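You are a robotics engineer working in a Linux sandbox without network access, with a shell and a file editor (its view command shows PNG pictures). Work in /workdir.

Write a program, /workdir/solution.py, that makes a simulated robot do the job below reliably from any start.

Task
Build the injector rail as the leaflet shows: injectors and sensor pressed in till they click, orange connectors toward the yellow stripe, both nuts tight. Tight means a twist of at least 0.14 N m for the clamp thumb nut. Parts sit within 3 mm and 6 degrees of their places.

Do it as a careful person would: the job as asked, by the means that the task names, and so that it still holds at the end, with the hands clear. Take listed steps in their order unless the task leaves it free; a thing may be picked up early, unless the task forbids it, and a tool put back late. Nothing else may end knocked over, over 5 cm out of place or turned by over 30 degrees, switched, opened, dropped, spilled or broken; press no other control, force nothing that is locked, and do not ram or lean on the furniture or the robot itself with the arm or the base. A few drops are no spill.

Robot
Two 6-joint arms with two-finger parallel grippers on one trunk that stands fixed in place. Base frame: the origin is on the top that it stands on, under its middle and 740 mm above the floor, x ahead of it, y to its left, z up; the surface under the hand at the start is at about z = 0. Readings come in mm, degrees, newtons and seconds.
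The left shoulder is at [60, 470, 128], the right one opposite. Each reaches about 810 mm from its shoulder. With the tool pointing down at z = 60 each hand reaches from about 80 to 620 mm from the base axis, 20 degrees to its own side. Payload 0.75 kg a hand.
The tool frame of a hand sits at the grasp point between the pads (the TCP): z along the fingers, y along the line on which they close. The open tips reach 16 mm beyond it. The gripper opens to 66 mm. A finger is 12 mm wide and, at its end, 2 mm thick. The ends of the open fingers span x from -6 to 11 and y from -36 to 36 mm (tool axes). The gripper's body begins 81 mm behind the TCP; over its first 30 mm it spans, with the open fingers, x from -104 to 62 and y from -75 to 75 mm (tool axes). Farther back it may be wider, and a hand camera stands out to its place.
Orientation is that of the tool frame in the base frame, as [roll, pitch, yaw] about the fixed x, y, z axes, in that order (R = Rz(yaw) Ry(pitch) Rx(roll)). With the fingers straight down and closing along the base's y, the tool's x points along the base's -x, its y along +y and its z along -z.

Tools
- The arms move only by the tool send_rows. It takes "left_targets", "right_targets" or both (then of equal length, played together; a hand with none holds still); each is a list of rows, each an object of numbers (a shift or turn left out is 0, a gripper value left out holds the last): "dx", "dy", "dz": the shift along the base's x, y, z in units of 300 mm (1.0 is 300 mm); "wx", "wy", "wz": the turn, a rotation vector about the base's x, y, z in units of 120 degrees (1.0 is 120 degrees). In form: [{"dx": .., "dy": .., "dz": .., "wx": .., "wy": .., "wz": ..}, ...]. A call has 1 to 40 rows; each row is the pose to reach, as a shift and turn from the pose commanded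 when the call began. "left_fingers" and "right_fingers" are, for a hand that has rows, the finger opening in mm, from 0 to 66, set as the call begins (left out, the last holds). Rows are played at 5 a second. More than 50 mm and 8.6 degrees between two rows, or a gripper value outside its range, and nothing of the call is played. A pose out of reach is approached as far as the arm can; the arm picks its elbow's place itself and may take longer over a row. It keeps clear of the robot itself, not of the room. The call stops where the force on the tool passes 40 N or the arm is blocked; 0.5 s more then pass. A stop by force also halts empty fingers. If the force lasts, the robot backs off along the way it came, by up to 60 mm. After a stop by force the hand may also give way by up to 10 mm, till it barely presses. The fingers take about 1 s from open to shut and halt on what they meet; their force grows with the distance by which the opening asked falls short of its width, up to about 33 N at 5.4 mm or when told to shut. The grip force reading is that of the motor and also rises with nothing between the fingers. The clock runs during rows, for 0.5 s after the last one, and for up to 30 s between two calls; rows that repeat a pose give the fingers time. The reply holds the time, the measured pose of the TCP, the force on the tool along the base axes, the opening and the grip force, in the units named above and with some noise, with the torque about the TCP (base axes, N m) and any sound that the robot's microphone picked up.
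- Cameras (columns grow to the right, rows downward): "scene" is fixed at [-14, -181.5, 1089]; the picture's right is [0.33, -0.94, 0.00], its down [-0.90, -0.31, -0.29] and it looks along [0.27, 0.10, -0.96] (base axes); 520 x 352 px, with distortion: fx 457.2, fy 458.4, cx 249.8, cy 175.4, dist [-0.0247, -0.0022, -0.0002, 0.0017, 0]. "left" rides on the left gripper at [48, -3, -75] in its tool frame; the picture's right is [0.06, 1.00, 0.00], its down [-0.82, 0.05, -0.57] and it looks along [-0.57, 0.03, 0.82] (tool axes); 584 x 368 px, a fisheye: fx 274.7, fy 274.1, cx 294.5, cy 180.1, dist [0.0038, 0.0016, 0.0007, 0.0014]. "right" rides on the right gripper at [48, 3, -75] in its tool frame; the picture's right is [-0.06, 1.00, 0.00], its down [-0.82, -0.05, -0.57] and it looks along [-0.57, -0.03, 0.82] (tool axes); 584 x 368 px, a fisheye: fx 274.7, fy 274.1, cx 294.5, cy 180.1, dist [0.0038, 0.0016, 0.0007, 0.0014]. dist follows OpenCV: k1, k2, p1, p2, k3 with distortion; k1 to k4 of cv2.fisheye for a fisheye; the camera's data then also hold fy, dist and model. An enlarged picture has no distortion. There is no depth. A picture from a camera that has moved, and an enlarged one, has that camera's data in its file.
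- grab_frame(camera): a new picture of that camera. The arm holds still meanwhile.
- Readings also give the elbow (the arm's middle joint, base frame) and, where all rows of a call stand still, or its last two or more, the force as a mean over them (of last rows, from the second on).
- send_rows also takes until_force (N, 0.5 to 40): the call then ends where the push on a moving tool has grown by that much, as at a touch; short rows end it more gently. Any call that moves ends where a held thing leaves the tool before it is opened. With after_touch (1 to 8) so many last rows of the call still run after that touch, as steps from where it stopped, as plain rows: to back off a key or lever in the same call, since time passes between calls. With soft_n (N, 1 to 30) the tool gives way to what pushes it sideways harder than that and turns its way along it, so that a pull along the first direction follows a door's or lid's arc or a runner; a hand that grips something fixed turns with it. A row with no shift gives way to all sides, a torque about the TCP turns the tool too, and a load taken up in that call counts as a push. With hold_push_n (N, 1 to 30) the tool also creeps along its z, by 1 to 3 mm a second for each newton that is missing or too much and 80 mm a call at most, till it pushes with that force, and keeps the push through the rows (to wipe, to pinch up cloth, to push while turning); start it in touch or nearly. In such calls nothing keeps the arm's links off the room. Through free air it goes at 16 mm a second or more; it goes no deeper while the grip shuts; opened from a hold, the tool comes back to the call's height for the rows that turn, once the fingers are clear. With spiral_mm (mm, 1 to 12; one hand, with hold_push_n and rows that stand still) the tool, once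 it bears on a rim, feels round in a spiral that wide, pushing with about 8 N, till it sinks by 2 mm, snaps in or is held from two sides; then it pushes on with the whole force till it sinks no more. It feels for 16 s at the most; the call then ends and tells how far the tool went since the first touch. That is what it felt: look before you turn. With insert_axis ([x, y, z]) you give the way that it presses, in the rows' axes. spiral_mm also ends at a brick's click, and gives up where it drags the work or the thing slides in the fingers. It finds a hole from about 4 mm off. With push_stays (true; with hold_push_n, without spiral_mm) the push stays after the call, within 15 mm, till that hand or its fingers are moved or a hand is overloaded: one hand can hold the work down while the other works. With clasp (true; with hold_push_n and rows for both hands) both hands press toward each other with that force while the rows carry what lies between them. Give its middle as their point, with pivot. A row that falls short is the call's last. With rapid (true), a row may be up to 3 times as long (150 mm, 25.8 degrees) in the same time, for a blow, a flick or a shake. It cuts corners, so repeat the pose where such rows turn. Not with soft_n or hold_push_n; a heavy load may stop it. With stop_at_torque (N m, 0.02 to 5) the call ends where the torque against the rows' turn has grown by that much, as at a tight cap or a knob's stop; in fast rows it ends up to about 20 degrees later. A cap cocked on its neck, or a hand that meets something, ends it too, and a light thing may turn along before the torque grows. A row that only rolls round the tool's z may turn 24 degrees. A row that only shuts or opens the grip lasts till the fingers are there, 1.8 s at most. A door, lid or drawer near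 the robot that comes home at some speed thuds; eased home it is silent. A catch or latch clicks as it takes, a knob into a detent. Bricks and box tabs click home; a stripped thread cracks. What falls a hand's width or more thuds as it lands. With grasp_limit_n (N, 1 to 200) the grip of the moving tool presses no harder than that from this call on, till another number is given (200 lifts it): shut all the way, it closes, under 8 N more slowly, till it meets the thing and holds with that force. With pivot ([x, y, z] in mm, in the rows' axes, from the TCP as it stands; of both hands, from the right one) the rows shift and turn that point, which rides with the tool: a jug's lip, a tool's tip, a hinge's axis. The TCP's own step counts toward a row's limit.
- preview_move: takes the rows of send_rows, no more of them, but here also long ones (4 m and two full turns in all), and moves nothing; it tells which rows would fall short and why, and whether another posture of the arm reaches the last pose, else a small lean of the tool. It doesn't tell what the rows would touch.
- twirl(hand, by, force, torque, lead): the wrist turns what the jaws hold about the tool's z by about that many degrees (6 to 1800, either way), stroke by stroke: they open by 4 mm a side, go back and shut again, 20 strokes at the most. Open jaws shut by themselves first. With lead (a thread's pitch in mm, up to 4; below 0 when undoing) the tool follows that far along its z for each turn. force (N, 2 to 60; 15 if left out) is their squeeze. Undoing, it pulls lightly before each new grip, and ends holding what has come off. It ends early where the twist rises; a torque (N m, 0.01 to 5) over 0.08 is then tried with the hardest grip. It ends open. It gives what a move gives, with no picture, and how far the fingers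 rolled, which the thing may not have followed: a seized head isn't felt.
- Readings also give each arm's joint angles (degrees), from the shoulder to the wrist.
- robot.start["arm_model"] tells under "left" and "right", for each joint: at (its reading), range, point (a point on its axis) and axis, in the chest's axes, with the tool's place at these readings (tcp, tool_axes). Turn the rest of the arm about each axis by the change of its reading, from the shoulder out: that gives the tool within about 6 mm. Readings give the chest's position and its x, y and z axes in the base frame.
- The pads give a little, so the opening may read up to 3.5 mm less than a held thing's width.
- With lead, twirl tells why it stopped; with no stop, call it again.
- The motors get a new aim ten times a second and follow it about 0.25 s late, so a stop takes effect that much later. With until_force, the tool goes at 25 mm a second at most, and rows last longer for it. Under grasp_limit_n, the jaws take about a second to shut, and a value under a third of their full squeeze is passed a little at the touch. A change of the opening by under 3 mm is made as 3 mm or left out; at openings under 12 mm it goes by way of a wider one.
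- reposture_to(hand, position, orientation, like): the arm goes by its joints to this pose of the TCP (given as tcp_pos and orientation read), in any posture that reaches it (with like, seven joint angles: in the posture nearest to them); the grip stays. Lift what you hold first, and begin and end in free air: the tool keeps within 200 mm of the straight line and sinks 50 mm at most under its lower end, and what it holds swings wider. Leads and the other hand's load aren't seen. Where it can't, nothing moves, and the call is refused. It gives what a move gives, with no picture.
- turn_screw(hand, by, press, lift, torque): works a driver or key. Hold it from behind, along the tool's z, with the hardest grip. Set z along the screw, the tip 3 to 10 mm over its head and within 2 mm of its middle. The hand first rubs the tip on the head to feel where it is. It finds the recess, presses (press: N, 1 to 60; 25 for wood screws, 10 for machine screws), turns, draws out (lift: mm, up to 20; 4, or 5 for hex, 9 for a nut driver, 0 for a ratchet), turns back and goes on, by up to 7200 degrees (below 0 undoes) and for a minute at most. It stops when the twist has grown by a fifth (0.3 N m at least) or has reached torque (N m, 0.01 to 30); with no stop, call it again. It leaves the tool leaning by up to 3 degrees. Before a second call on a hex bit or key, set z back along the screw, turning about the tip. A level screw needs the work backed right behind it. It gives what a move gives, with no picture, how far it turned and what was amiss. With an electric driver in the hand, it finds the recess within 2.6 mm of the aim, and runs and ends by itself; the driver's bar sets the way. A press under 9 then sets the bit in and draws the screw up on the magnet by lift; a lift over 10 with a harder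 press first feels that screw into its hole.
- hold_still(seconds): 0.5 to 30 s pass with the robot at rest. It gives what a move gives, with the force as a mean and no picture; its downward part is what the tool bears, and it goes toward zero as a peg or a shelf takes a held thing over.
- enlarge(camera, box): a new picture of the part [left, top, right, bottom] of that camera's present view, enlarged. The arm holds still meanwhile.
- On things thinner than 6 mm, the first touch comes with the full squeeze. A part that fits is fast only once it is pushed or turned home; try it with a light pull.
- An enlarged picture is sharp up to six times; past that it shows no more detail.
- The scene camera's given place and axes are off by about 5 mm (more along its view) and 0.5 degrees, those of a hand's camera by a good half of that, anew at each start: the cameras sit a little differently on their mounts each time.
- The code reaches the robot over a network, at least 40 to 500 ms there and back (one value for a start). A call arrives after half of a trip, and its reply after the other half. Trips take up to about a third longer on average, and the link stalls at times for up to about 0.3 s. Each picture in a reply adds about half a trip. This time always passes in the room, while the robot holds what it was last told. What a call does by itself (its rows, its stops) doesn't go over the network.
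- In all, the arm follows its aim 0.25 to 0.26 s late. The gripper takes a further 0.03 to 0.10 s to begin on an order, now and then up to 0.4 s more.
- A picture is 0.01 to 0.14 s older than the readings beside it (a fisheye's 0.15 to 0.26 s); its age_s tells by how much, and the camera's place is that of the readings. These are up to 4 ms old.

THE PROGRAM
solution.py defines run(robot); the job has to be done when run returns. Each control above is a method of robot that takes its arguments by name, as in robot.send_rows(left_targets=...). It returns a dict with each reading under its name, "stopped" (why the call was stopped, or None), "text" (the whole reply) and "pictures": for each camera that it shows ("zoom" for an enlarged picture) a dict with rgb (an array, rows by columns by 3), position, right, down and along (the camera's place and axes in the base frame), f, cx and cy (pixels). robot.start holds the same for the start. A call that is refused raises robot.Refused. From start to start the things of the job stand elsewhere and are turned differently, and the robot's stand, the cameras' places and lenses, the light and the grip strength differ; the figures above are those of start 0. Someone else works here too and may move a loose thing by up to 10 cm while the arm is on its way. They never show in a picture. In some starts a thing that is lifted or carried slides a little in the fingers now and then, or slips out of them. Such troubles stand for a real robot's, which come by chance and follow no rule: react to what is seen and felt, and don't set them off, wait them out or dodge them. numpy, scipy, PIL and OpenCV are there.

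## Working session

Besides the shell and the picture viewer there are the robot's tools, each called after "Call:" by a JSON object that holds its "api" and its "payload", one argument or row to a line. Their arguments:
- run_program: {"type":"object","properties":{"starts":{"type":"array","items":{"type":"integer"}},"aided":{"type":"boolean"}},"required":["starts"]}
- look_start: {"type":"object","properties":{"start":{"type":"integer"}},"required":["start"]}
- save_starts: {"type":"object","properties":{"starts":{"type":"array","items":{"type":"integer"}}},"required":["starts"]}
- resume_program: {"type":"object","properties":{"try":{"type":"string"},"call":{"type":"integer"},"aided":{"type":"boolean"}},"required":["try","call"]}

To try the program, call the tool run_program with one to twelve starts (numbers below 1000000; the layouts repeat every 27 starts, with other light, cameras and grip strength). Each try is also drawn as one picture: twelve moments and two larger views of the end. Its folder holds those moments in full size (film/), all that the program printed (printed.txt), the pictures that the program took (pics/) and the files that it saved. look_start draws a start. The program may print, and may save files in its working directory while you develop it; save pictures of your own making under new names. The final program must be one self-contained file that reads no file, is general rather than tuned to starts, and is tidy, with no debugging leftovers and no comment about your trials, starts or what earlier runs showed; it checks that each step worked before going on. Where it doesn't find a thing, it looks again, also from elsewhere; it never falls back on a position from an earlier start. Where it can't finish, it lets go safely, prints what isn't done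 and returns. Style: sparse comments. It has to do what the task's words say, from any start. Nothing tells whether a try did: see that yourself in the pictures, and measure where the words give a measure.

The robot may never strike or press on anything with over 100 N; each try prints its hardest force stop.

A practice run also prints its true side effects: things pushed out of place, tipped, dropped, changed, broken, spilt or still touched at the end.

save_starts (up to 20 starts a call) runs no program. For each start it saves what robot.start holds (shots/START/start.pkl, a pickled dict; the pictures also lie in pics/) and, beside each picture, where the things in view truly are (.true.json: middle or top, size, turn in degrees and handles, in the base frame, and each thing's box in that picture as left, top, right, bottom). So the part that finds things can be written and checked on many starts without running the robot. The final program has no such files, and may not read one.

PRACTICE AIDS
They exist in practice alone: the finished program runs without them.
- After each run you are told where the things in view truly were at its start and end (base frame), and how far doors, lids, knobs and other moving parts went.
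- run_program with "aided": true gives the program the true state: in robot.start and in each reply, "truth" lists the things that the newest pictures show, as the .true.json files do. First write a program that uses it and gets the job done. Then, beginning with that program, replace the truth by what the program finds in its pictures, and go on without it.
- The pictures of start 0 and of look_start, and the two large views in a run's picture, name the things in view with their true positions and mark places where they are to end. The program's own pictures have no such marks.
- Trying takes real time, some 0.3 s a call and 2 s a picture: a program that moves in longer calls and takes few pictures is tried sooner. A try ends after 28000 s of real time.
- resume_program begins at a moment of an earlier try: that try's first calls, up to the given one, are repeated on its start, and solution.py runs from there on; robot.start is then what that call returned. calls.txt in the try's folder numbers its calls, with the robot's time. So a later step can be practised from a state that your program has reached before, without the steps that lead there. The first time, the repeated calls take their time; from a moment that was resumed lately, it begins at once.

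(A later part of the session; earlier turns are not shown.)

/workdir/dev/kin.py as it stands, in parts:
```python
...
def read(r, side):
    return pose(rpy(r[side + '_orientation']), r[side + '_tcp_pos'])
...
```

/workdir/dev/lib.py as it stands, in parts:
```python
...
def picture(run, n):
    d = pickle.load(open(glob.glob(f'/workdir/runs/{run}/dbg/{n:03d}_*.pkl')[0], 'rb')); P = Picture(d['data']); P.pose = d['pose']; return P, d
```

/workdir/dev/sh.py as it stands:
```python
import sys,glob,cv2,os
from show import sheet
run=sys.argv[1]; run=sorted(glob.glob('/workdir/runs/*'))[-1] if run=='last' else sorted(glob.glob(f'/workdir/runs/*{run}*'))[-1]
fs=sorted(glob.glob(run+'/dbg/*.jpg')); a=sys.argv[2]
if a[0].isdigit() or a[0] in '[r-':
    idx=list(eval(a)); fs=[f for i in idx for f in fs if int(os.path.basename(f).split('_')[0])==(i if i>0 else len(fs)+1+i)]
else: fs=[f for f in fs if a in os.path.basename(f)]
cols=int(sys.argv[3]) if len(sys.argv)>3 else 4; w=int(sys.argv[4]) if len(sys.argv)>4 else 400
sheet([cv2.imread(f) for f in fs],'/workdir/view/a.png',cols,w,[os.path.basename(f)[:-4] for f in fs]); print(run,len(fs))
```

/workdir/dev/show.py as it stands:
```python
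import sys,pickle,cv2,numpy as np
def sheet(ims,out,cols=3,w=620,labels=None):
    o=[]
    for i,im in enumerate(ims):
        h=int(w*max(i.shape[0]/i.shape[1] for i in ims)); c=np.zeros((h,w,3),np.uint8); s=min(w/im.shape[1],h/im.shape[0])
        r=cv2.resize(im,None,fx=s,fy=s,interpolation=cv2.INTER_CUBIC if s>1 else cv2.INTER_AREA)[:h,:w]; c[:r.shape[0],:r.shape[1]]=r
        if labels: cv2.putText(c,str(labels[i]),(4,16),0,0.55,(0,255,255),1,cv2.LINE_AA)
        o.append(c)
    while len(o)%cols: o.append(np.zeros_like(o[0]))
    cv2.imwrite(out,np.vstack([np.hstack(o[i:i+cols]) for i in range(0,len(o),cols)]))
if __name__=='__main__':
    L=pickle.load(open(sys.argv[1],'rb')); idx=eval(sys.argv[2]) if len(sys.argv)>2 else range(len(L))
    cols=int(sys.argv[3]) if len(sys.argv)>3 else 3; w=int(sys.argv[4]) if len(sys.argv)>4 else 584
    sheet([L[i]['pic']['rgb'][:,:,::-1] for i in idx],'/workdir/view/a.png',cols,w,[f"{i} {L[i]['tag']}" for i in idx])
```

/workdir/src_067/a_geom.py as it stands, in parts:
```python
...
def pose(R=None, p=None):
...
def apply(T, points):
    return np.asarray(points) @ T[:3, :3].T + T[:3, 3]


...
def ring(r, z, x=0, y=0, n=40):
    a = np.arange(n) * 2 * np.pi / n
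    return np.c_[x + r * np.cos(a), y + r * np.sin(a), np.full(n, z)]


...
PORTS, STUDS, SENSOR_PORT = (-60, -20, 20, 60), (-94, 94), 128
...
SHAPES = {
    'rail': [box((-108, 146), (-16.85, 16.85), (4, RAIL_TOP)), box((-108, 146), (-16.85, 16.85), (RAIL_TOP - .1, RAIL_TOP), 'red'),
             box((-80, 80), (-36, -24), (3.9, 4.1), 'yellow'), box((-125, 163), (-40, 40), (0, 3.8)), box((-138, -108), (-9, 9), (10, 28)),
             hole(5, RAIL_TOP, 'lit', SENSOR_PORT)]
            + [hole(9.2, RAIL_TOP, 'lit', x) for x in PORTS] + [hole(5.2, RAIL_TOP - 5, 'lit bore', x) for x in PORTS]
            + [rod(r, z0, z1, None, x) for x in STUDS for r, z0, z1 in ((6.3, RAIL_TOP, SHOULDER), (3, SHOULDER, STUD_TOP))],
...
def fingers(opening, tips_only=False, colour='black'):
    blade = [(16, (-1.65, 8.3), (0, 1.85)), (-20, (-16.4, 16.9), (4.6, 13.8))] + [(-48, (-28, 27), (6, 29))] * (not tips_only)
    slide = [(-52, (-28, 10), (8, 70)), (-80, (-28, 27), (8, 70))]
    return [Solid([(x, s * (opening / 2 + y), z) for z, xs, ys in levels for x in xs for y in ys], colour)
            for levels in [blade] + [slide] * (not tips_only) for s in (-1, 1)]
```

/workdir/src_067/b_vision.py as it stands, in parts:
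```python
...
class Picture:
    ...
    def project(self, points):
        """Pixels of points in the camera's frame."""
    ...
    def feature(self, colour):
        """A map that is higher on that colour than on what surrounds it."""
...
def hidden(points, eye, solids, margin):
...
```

View /workdir/view/a.png

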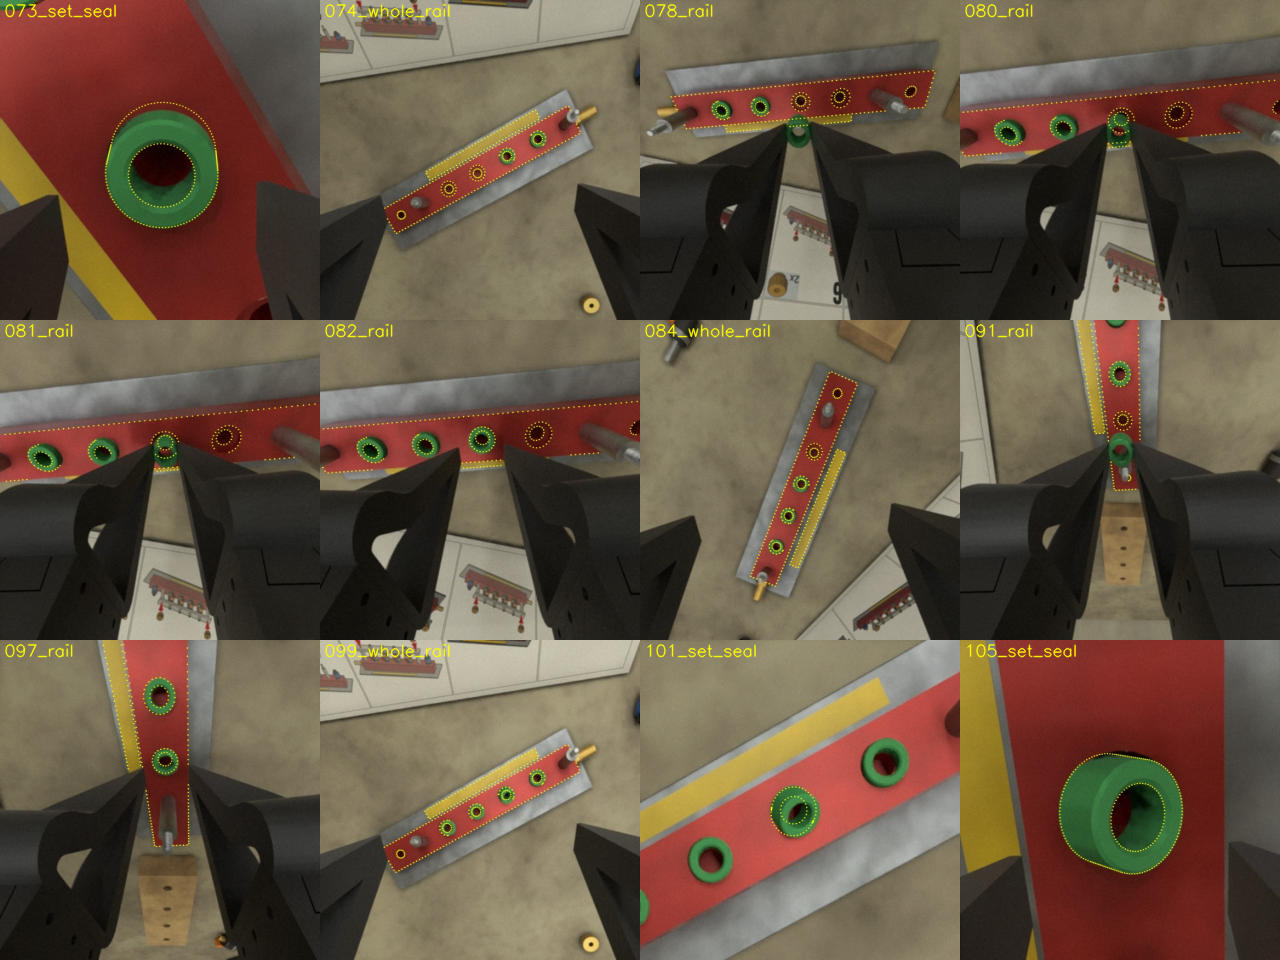

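```bash
cd /workdir; awk '/===== seal 1/{f=1} /===== injector 3/{f=0; exit} f' runs/067_start76/out.txt | grep -v "touch\|firm\|flat\|plain" | cut -c1-200; cd dev;  python3 sh.py 067_start76 "[84,85,86,90,95,96,98,99,101,103,106,108]" 4 320
```

```text
===== seal 1
plan seal relay left 0.0 [158.97 305.31   5.5 ] [-59.64 -13.79 149.97   1.54  44.66  31.45] [-0.  0. -1.] -> [220.   0.   0.] [-71.03  35.1   79.09   1.53  66.62 -98.61] [ 0.  0. -1.]
  #78 seal 1.00 148 [ 1.33 -2.73  0.41  0.11  0.09 -0.  ] green 1.0 lit green 1.0
  LEVEL left seal 1.0303055430959276 seen 0.4 [160.3  302.58   5.92]
  #79 seal 1.00 181 [ 0.47 -0.13 -0.1   0.13 -0.1  -0.  ] green 1.0 lit green 1.0
  t406 at [-0.05 -0.98  0.    0.19  0.08  0.08] F [-0.7  0.2 -1.1] open 29.0 0.1 
  t409 gripped [ 0.06 -1.19  0.11  0.09  0.08  0.08] F [-0.1 -0.5 -1.5] open 13.6 4.5 
  #80 hold 0.82 145 [ 0.1   0.08  0.17 -0.   -0.03 -0.04] green 0.9 lit green 0.7
  t423 laid [ 2.21 -2.16 -1.09  0.43 -0.32 -0.39] F [ 2.3 -5.   0. ] open 13.6 3.0 
plan seal direct right 1.7 [220.    0.    5.5] [70.63 35.15 77.51  2.4  66.55 -3.82] [ 0.  0. -1.] -> [ 284.17 -242.99   33.98] [ 44.77   2.55 121.75   2.4   54.92  -5.74] [ 0.  0. -1.]
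  #81 seal 1.00 148 [ 1.9  -1.11  0.17  0.04  0.15  0.  ] green 1.0 lit green 1.0
  LEVEL right seal 0.9037470070772748 seen 0.1 [221.9   -1.11   5.67]
  #82 seal 1.00 181 [ 0.08 -0.09 -0.33  0.    0.07  0.  ] green 1.0 lit green 1.0
  t471 at [ 0.09  0.04 -0.66 -0.46 -0.16 -0.01] F [ 0.5  2.8 -0.3] open 28.7 0.2 
  t473 gripped [ 0.2  -0.16 -0.06 -0.46 -0.16  0.09] F [-1.7 -4.2 -2.6] open 13.6 3.6 
  #83 hold 0.83 142 [-0.14 -0.25  0.72 -0.01  0.02 -0.01] green 1.0 lit green 0.7
  #84 rail 0.99 164 [-0.31  0.43  0.01 -0.03 -0.13 -0.06] lit 1.0 lit bore 1.0 red 1.0 yellow 1.0
  #85 hold 0.97 140 [ 0.03  0.01 -0.11  0.01  0.04 -0.02] green 1.0 lit green 1.0
  #86 rail 0.94 151 [ 0.02  0.17  0.22 -0.01 -0.15 -0.07] lit 0.7 lit bore 1.0 red 1.0 yellow 1.0
  t486 align [-1.18 -0.47 10.18 -0.37  0.66  0.09] F [-1.1  1.3 -1.4] open 13.6 3.3 
  #87 rail 0.94 146 [-0.09  0.1   0.02 -0.02 -0.13 -0.01] lit 0.7 red 1.0 yellow 1.0
  t494 align [-0.11  0.05 -0.3  -0.22 -0.83 -0.02] F [ 1.7  0.2 -1. ] open 13.6 3.5 
  t497 lower 1.1  F [ 1.4 -1.2 -1.9] open 13.6 3.6 
  t499 lower 0.5  F [1.5 0.  3.2] open 13.6 3.2 
  t499 down [-0.95 -0.42 -3.98 -0.65 -0.79 -0.2 ] F [1.5 0.  3.2] open 13.6 3.2 
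  #88 rail 0.71 197 [-0.1   0.05  0.16 -0.02 -0.13  0.06] lit bore 0.1 red 1.0 lit green 0.7 green 0.1 lit 0.6 yellow 1.0
  #89 set seal 1.00 137 [-0.07 -0.35 -1.3  -0.42  1.02  0.  ] green 1.0 lit green 1.0
SEAL [ 0.4  -0.08 -1.27 -0.94 -0.58  0.  ] ([285.0, -241.0, 35.0], -62.0, 0)
SAVED step04 503.9 cpu 34
  #90 whole rail 0.82 327 [-0.13  0.22 -0.08  0.75 -0.23  0.12] red 1.0 lit green 0.6 green 0.4 lit 1.0 yellow 1.0
===== injector 4
  #91 set seal 0.96 54 [-0.71 -0.59 -0.07 -0.02  0.02 -0.  ] green 1.0 lit green 0.9
  #92 set seal 0.98 56 [-0.27 -1.   -0.05 -0.01  0.02  0.  ] green 1.0 lit green 1.0
  #93 set seal 0.98 58 [-0.5   0.1  -0.03  0.    0.01 -0.  ] green 1.0 lit green 1.0
  #94 set seal 0.98 53 [-0.38 -0.14 -0.01  0.    0.01  0.  ] green 1.0 lit green 1.0
plan injector direct right 0.2 [  95.04 -177.64    9.83] [  57.71   19.38  115.27   30.67   74.52 -147.22] [-0.61 -0.11 -0.78] -> [ 302.56 -123.6    40.47] [ 77.84  15.99 105.95 -53.1   72.26 -62.18] 
  #95 injector 0.95 145 [-1.92 -1.47  0.28  1.44  0.22 -0.19] brass 1.0 orange 0.9 black 0.9
  LEVEL right injector 1.4032610683266924 seen 0.1 [  93.11 -179.02   10.18]
  #96 injector 0.82 175 [ 1.77  0.18 -0.2  -1.47 -0.69  0.03] brass 1.0 orange 0.6 black 0.8
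  t537 at [ 0.11  0.25  0.35  0.37 -0.34  0.06] F [0.9 1.5 0.2] open 26.6 0.1 
  t540 gripped [ 0.51  0.26  0.05  0.31 -0.45  0.03] F [1.1 1.2 0.3] open 7.3 26.0 
  #97 hold 0.90 35 [-0.01  0.    0.01 -0.    0.   -0.01] brass 0.8 black 1.0
  #98 rail 0.74 43 [ 0.11 -0.87 -0.01  0.01 -0.03  0.  ] green 0.3 red 1.0 lit green 0.5 yellow 1.0
  #99 hold 0.92 35 [ 0.04 -0.02 -0.1  -0.01 -0.02  0.  ] brass 0.9 black 1.0
  #100 rail 0.98 47 [ 0.   -0.94 -0.01  0.02  0.   -0.02] green 1.0 red 1.0 lit green 1.0 yellow 1.0
  t552 align [ 0.65 -2.03  8.   -0.96  0.2   0.2 ] F [-0.7 -0.6 -1.7] open 7.3 26.0 
  #101 rail 0.77 52 [ 0.3   0.42  0.13 -0.04 -0.01  0.21] green 0.0 red 1.0 lit green 0.7 yellow 1.0
  t564 align [-0.21 -0.68 -0.44  0.61  0.11 -0.55] F [ 0.3  7.1 -0.3] open 7.3 25.8 
  t567 lower -1.2  F [ 1.  -2.9 -2.5] open 7.3 26.1 
  t567 dipped [-0.52 -1.95 -7.2  -0.2   0.29 -0.53] F [ 1.  -2.9 -2.5] open 7.3 26.1 
  t570 down [ -0.1   -0.37 -23.04  -0.22   0.25  -0.03] F [ 0.7  2.8 -0.9] open 7.3 26.2 
STOOD ([307.0, -115.0, 55.0], 156.0, 0)
  #102 rail 0.73 455 [0.17 0.43 0.56 0.05 0.2  0.03] green 0.2 red 1.0 lit green 0.4 yellow 1.0
  #103 set injector 0.93 184 [ 0.33  0.21 -0.88 -0.05  0.1  -0.33] brass 1.0 orange 1.0 black 0.8
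   stands [-60.21   0.17  14.63] [-0.  0.  1.] 74.6695414868328
  t597 gripped [-0.04  0.25  0.54 -0.02  0.07  0.04] F [2.2 1.5 0.1] open 7.7 33.3 
  #104 rail 0.70 323 [ 0.03 -0.07  0.22 -0.01 -0.21  0.05] green 0.3 red 0.9 lit green 0.4 yellow 1.0
  #105 set injector 0.88 123 [ 0.2   0.18 -0.33  0.01  0.33 -0.3 ] brass 0.7 orange 0.9 black 1.0
   askew -0.3 ([297.0, -120.0, 55.0], -99.0, 0)
  t603 push 32 [ 0.17  0.18 -1.52 -0.01  0.21  0.1 ] F [ 1.5  4.5 -0.2] open 7.7 32.8 heard: snap
  #106 rail 0.70 342 [ 0.13 -0.33  0.45 -0.05 -0.15  0.1 ] green 0.3 red 0.9 lit green 0.4 yellow 1.0
  #107 set injector 0.97 186 [ 0.36  0.11  0.02 -0.03  0.32 -0.42] brass 0.9 orange 1.0 black 1.0
PRESSED  snap [-60.04   0.04  13.49] [-0.    0.01  1.  ] 179.5783108353775 ([297.0, -120.0, 53.0], -99.0, 0) ([293.0, -193.0, 45.0], -99.0, 0)
SAVED step05 608.0 cpu 39
  #108 whole rail 0.85 349 [ 0.09 -0.75 -0.09  0.05  0.25  0.06] brass 1.0 orange 1.0 red 1.0 lit green 0.7 green 0.3 black 0.8 lit 1.0 yellow 1.0
/workdir/runs/067_start76 12
```

View /workdir/view/a.png

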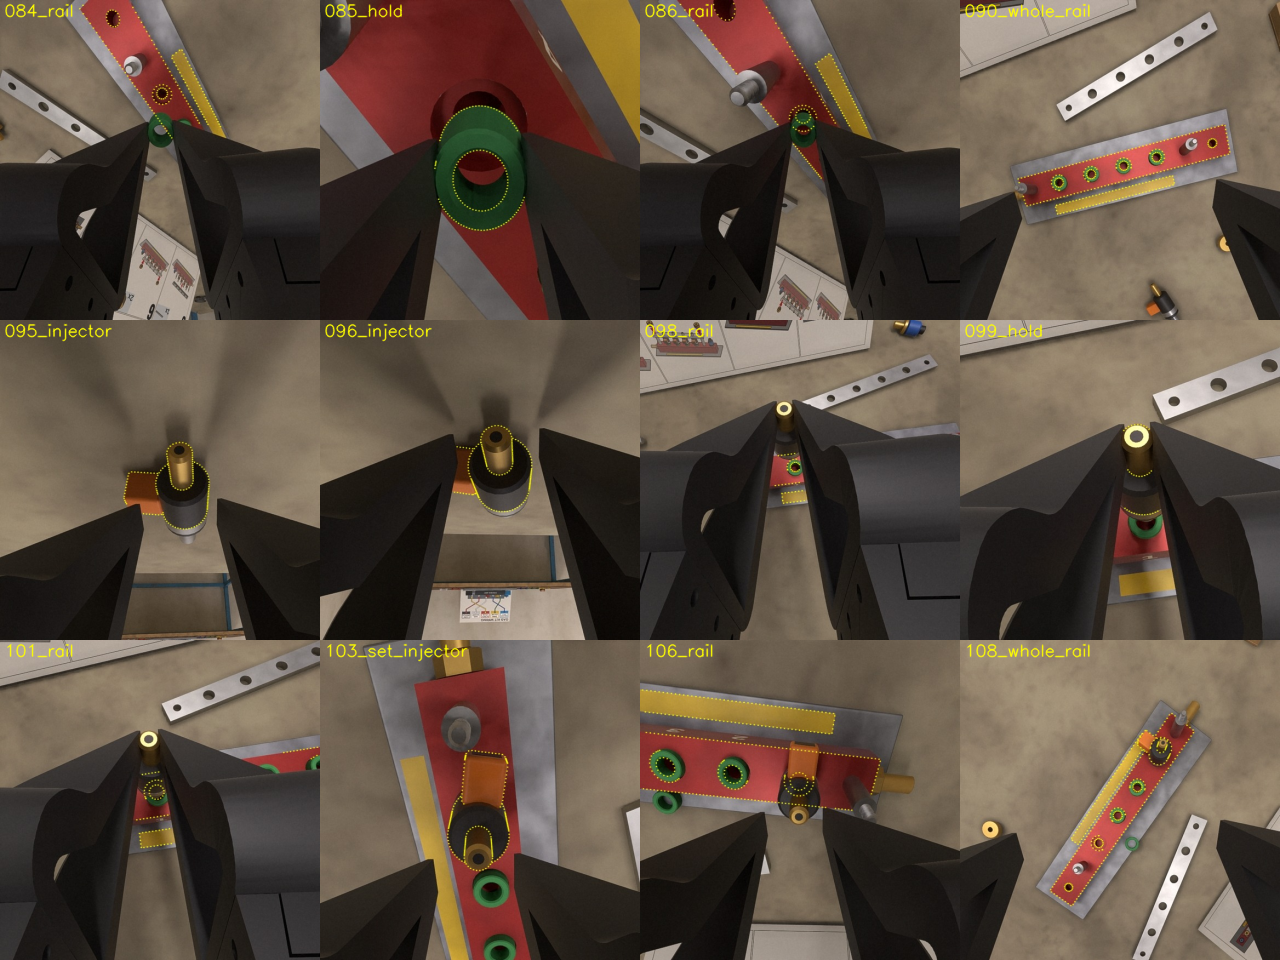

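```bash
cd /workdir/dev; cat > t48.py <<'E'
from lib import *
import re
res=[]
for run in sorted(glob.glob('/workdir/runs/06[67]_start*')):
    name=os.path.basename(run); txt=open(run+'/out.txt').read().split('\n'); kind=None
    for i,l in enumerate(txt):
        if l.startswith('plan'): kind=l.split()[1:3]; first=True; target=l.split('->')[1]
        if kind==['injector','direct'] and ' align ' in l and first:
            first=False
            n=[int(re.match(r'  #(\d+)',t)[1]) for t in txt[i-8:i] if re.match(r'  #(\d+) (rail|hold)',t)]
            hold=[int(re.match(r'  #(\d+)',t)[1]) for t in txt[i-8:i] if re.match(r'  #(\d+) hold',t)][-1]
            P,d=picture(name,n[-1]); R=d['items'][0]; tool=d['screens'][0]; H=picture(name,hold)[1]['items'][0]
            x=min(PORTS,key=lambda x:abs(x-(inv(R)@H)[0,3]))
            pts=apply(R,ring(7.2,40.5,x)); eye=P.pose[:3,3]
            keep=np.ones(len(pts),bool)
            for solids,S in ((fingers(8),tool),(SHAPES['injector'],H)):
                keep&=~hidden(apply(inv(S),pts),apply(inv(S),eye),solids,1)
            u=P.project(apply(inv(P.pose),pts[keep])).astype(int) if keep.any() else np.zeros((0,2),int)
            g=P.feature('green')[u[:,1],u[:,0]]
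            res.append((keep.sum(),(g>.2).mean() if len(g) else -1,np.median(g) if len(g) else -1,name,n[-1]))
res.sort()
print(len(res)); print([ (int(r[0]),round(float(r[1]),2),round(float(r[2]),2)) for r in res]); print([r for r in res if r[1]<.6])
E
python3 t48.py
```

```text
92
[(0, -1.0, -1.0), (0, -1.0, -1.0), (0, -1.0, -1.0), (10, 1.0, 0.84), (10, 1.0, 0.87), (10, 1.0, 0.92), (11, 1.0, 0.82), (12, 1.0, 0.85), (13, 1.0, 0.81), (13, 1.0, 0.86), (13, 1.0, 0.88), (13, 1.0, 0.88), (13, 1.0, 0.91), (13, 1.0, 0.92), (13, 1.0, 0.92), (14, 1.0, 0.84), (15, 1.0, 0.76), (15, 1.0, 0.81), (15, 1.0, 0.83), (15, 1.0, 0.85), (16, 1.0, 0.75), (16, 1.0, 0.79), (16, 1.0, 0.83), (16, 1.0, 0.85), (16, 1.0, 0.86), (17, 1.0, 0.77), (17, 1.0, 0.8), (17, 1.0, 0.81), (17, 1.0, 0.83), (17, 1.0, 0.85), (17, 1.0, 0.93), (18, 1.0, 0.79), (18, 1.0, 0.83), (18, 1.0, 0.86), (18, 1.0, 0.87), (18, 1.0, 0.92), (19, 1.0, 0.76), (19, 1.0, 0.8), (19, 1.0, 0.84), (19, 1.0, 0.84), (19, 1.0, 0.84), (19, 1.0, 0.85), (19, 1.0, 0.86), (20, 0.95, 0.86), (20, 1.0, 0.74), (20, 1.0, 0.77), (20, 1.0, 0.84), (20, 1.0, 1.02), (20, 1.0, 1.04), (21, 1.0, 0.84), (21, 1.0, 0.85), (22, 1.0, 0.81), (22, 1.0, 0.84), (22, 1.0, 0.93), (23, 1.0, 0.8), (23, 1.0, 0.83), (23, 1.0, 0.92), (24, 1.0, 0.77), (25, 0.76, 0.65), (25, 1.0, 0.8), (25, 1.0, 0.81), (25, 1.0, 0.83), (25, 1.0, 0.95), (26, 0.96, 0.71), (26, 0.96, 0.82), (26, 1.0, 0.75), (26, 1.0, 0.78), (26, 1.0, 0.8), (26, 1.0, 0.87), (26, 1.0, 0.94), (27, 1.0, 0.76), (27, 1.0, 0.76), (27, 1.0, 0.79), (27, 1.0, 0.8), (27, 1.0, 0.8), (27, 1.0, 0.81), (27, 1.0, 0.84), (27, 1.0, 0.87), (27, 1.0, 1.01), (27, 1.0, 1.03), (28, 0.93, 0.74), (28, 1.0, 0.73), (28, 1.0, 0.75), (28, 1.0, 0.83), (28, 1.0, 0.88), (29, 0.97, 0.94), (29, 1.0, 0.83), (29, 1.0, 0.92), (30, 0.5, 0.21), (30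, 0.9, 0.83), (40, 0.0, -0.08), (40, 0.0, 0.05)]
[(np.int64(0), -1, -1, '066_start27', 161), (np.int64(0), -1, -1, '067_start63', 125), (np.int64(0), -1, -1, '067_start63', 142), (np.int64(30), np.float64(0.5), np.float32(0.20901453), '066_start35', 127), (np.int64(40), np.float64(0.0), np.float32(-0.075), '066_start50', 115), (np.int64(40), np.float64(0.0), np.float32(0.05142224), '067_start71', 190)]
```

```bash
cd /workdir; grep -B7 -A6 "#115 " runs/066_start50/out.txt | cut -c1-180; grep -B7 -A6 "#190 " runs/067_start71/out.txt | cut -c1-180; cd dev; python3 sh.py 066_start50 "[113,114,115]" 3 400; cp ../view/a.png ../view/b.png;  python3 sh.py 067_start71 "[188,189,190]" 3 400; cp ../view/a.png ../view/c.png; python3 sh.py 066_start35 "[125,126,127]" 3 400; python3 -c "
import cv2,numpy as np
cv2.imwrite('/workdir/view/a.png',np.vstack([cv2.imread('/workdir/view/%s.png'%n) for n in 'bca']))"
```

```text
  t515 gripped [-0.54 -0.22  0.2   0.13 -0.25 -0.09] F [ 0.2 -1.   0.4] open 7.7 20.8 
     firm 0.77 slid 0.77 [-0.35  0.3   0.13 -0.01  0.11  0.08]
  #111 hold 0.77 102 [ 0.38  0.14 -0.09 -0.   -0.01 -0.05] orange 0.8 black 1.0 brass 0.1
  #112 rail 0.00 0 [0. 0. 0. 0. 0. 0.]
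  #113 rail 0.00 0 [0. 0. 0. 0. 0. 0.]
     firm 0.59 slid 0.65 [ 0.47 -0.11  1.93  0.    5.1   0.01]
  #114 hold 0.59 101 [ 0.1  -0.19 -0.12 -0.   -0.01 -0.  ] orange 0.5 black 0.8 brass 0.1
  #115 rail 0.72 59 [ 0.09 -0.88 -0.67 -0.07  0.03 -0.01] orange 0.8 black 0.6 brass 0.7
  t529 align [-0.11  1.4  11.5   0.4  -0.13  0.31] F [0.9 2.6 1.5] open 7.7 20.2 
  #116 rail 0.84 83 [ 1.76 -0.57  0.14  0.01  0.08 -0.06] orange 0.8 black 0.9 brass 0.8
  t534 align [-1.43 -0.33  0.48 -0.28  0.07 -0.21] F [-0.6 -0.5 -1.2] open 7.7 19.8 
  #117 rail 0.85 85 [ 1.44 -0.58  0.35  0.09  0.04 -0.06] orange 0.8 black 0.9 brass 0.9
  t536 align [ 0.32  0.24 -0.55 -0.13 -0.91 -0.02] F [-0.1  2.3 -2.3] open 7.7 20.4 
  t539 lower -0.0  F [ 1.1  1.9 -1. ] open 7.7 20.7 
  t1104 at [ 0.02 -0.98  0.68  0.02  0.17  0.16] F [-2.2  3.1 -0.3] open 26.7 0.0 
  t1107 gripped [ 0.53 -1.38  0.9  -0.05  0.1   0.16] F [-1.2  1.2  0. ] open 7.7 25.2 
     firm 0.51 slid 0.81 [-0.33  0.22  2.21 -0.01  1.06  0.06]
  #187 hold 0.81 148 [-0.27  0.36 -2.2   0.77  0.72 -0.14] orange 0.7 black 1.0 brass 0.6
  #188 rail 0.60 23 [ 0.1  -3.56  0.06 -0.02 -0.   -0.03] orange 0.8 black 0.1 red 1.0
     firm 0.62 slid 0.73 [-0.1  -0.18  0.36  0.01 -1.9  -0.01]
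  #189 hold 0.73 140 [-0.19 -0.37 -0.02 -1.9   0.04 -0.01] orange 0.7 black 0.7 brass 0.7
  #190 rail 0.96 70 [-0.4  -1.4   0.95 -0.09  0.03 -0.19] orange 1.0 yellow 1.0 black 0.8 red 1.0
  t1124 align [ 1.71 -2.38 11.29 -1.89  0.1   0.23] F [-1.9  1.9 -0.9] open 7.7 25.9 
  #191 rail 0.91 108 [ 0.33 -3.2  -0.09  0.02  0.07 -0.01] orange 0.9 green 0.0 yellow 1.0 red 1.0 black 1.0
  t1138 align [-0.31  2.82  0.57  0.22  0.04 -0.26] F [-3.4  3.6 -1.1] open 7.7 25.7 
  #192 rail 0.92 104 [-0.19  1.8   1.09 -0.11 -0.12 -0.04] orange 0.8 green 1.0 yellow 1.0 red 1.0 black 0.8
  t1140 align [ 0.63 -4.58 -1.21 -0.37  0.3  -0.33] F [-2.1  2.7 -2.1] open 7.7 25.6 
  #193 rail 0.90 110 [-0.07 -0.78  0.48 -0.06  0.01  0.03] orange 0.9 green 0.0 yellow 1.0 red 1.0 black 0.8
/workdir/runs/066_start50 3
/workdir/runs/067_start71 3
/workdir/runs/066_start35 3
```

View /workdir/view/a.png

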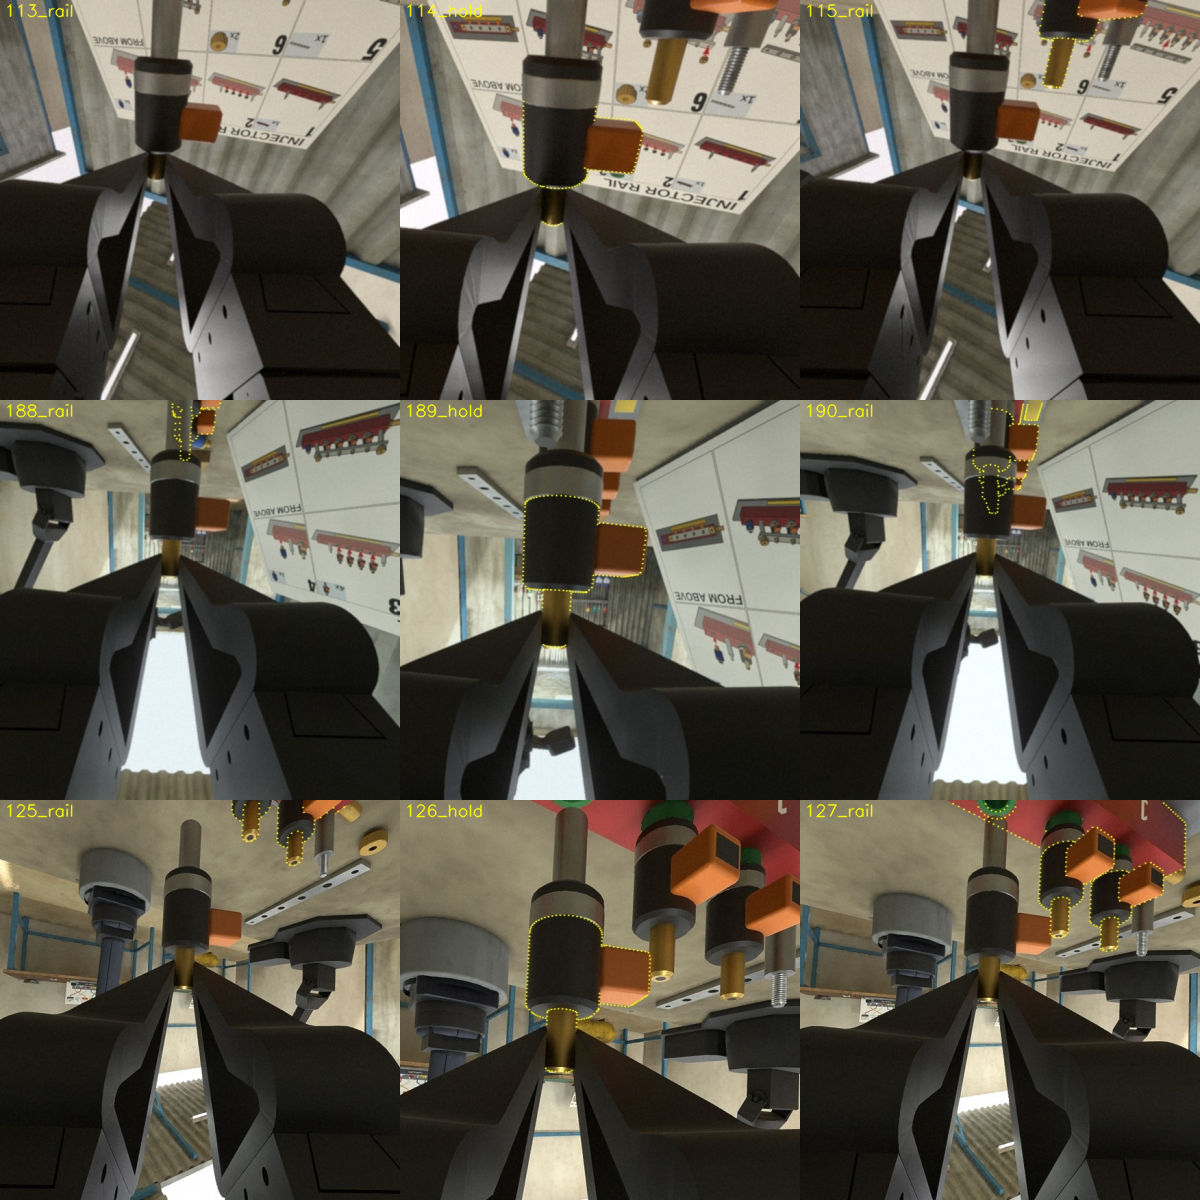

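```bash
cd /workdir; ls; wc -l src/*; cat dev/build.sh; cat dev/x7.py; cat dev/devkit.py
```

```text
__pycache__
dev
old
pics
runs
shots
solution.py
src
src_051
src_052
src_057
src_066
src_067
start0
view
   149 src/a_geom.py
   142 src/b_vision.py
   280 src/c_arm.py
    75 src/d_room.py
   139 src/e_detect.py
    54 src/e_zcalib.py
    96 src/f_move.py
   152 src/g_plan.py
   292 src/h_find.py
   598 src/i_job.py
  1977 total
#!/bin/bash
# build.sh EXPERIMENT : sources + aids + experiment -> solution.py
cd /workdir; cat src/[a-z]_*.py dev/devkit.py $1 > solution.py; python3 -m py_compile solution.py
def run(robot):
    go_through(Job(robot))
# ---- development aids
import pickle as _pk, os as _os, time as _time
np.set_printoptions(precision=2, suppress=True, linewidth=200)
TIME_CAP = 2900
_F = open('out.txt', 'w', buffering=1); _N = [0]; _os.makedirs('dbg', exist_ok=True)
def log(*a): print(*a, file=_F)
def dump(tag, picture, items=(), screens=()):
    im = np.ascontiguousarray(picture.rgb[:, :, ::-1]); eye = inv(picture.pose)
    for (shape, T), col in zip(items, [(0, 255, 255), (255, 255, 0), (255, 0, 255), (0, 255, 0)] * 9):
        for x, y in outline(shape, eye @ T, picture, [(s, eye @ S) for s, S in screens])[1]:
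            cv2.circle(im, (int(x * 16), int(y * 16)), 10, col, -1, cv2.LINE_AA, 4)
    _N[0] += 1; name = f'dbg/{_N[0]:03d}_{tag.replace(" ", "_")}'
    cv2.imwrite(name + '.jpg', im, [1, 92])
    _pk.dump(dict(data=picture.data, pose=picture.pose, items=[T for _, T in items], screens=screens and [S for _, S in screens]), open(name + '.pkl', 'wb'))
    return _N[0]
def truth_things(truth):
    out = []
    for t in truth:
        c, yaw, n = np.array(t['centre']), t['yaw'], t['name']; flat = pose(turn(Z * yaw), c * [1, 1, 0])
        if n == 'injector rail body': out.append(Thing('rail', flat @ shift(-12.5, 0, 0)))
        elif n == 'injector seal': out.append(Thing('seal', flat))
        elif n == 'clamp bar': out.append(Thing('bar', flat))
        elif n == 'clamp thumb nut': out.append(Thing('nut', flat))
        elif n == 'injector block': out.append(Thing('long block', flat))
        elif n == 'sensor block': out.append(Thing('square block', flat))
        elif n == 'leaflet': out.append(Thing('leaflet', flat @ shift(0, -96.5, 0)))
        elif n == 'gas injector': out.append(Thing('injector', flat @ shift(0, 0, 11) @ spin(-Z * 90) @ spin(Y * 90) @ spin(-Z * 10) @ shift(0, -7, -39)))
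        elif n == 'pressure sensor': out.append(Thing('sensor', flat @ shift(0, 0, 10.4) @ spin(Y * 90) @ shift(0, 0, -23)))
    return out
NAMES = {'seal': 'injector seal', 'injector': 'gas injector', 'sensor': 'pressure sensor', 'bar': 'clamp bar', 'nut': 'clamp thumb nut', 'rail': 'injector rail body'}
def tr(arm, kind, p):
    if 'truth' not in arm.robot.start: return ''
    c = [t for t in arm.robot.grab_frame(camera=arm.side).get('truth', []) if t['name'] == NAMES[kind]]
    if not c: return None
    t = min(c, key=lambda t: norm(np.array(t['centre'][:2]) - p[:2])); return t['centre'], t['yaw'], t.get('tilt')
def says(arm): return ' | '.join(l for l in arm.reply['text'].split('\n') if not l.startswith(('left', 'right', 'chest', 'time_s')))
def save(J, name=None):
    name = name or 'step%02d' % len(J.fitted)
    _pk.dump((J.cal.x, J.cal.P, J.fitted, [(t.kind, t.T, t.seat) for t in J.things], [(a.aim, a.lag, a.parked, a.hold, a.held and J.things.index(a.held), a.taken_at) for a in J.arms]), open(name + '.pkl', 'wb'))
    log('SAVED', name, max(a.reply['time_s'] for a in J.arms), 'cpu %.0f' % _time.process_time())
def restore(J, path):
    x, P, J.fitted, things, arms = _pk.load(open(path, 'rb')); J.things = []
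    for k, T, seat in things:
        t = Thing(k, T); J.things.append(t); t.seat = seat
    J.rail = J.of('rail')[0]; J.cal = Calibration(J.arms, J.rail); J.cal.x, J.cal.P = x, P; J.cal.publish(); J.reshape(); J.surveyed = True
    if not J.of('wall'): J.things += [Thing('wall', shift(780, 0, 0)), Thing('wall', spin(Z * 90))]; J.place_wall()
    J.arms[0].wall = J.of('wall')[1].T[1, 3]
    for a, (aim, lag, parked, hold, held, at) in zip(J.arms, arms): a.aim, a.lag, a.parked, a.hold, a.held, a.doubt, a.taken_at = aim, lag, parked, hold, held and J.things[held], 0, at
    return J
def resumed(robot, path):
    s = dict(robot.hold_still(seconds=.5)); s['pictures'] = {}
    for c in ('left', 'right'):
        r = robot.grab_frame(camera=c); s['pictures'][c] = r['pictures'][c]
    if 'truth' in r: s['truth'] = r['truth']
    robot.start = s
    return restore(Job(robot), path)
def go_through(J):
    try:
        J.work(); log('DONE')
    except Exception:
        import traceback; log(traceback.format_exc())
    J.withdraw()
```

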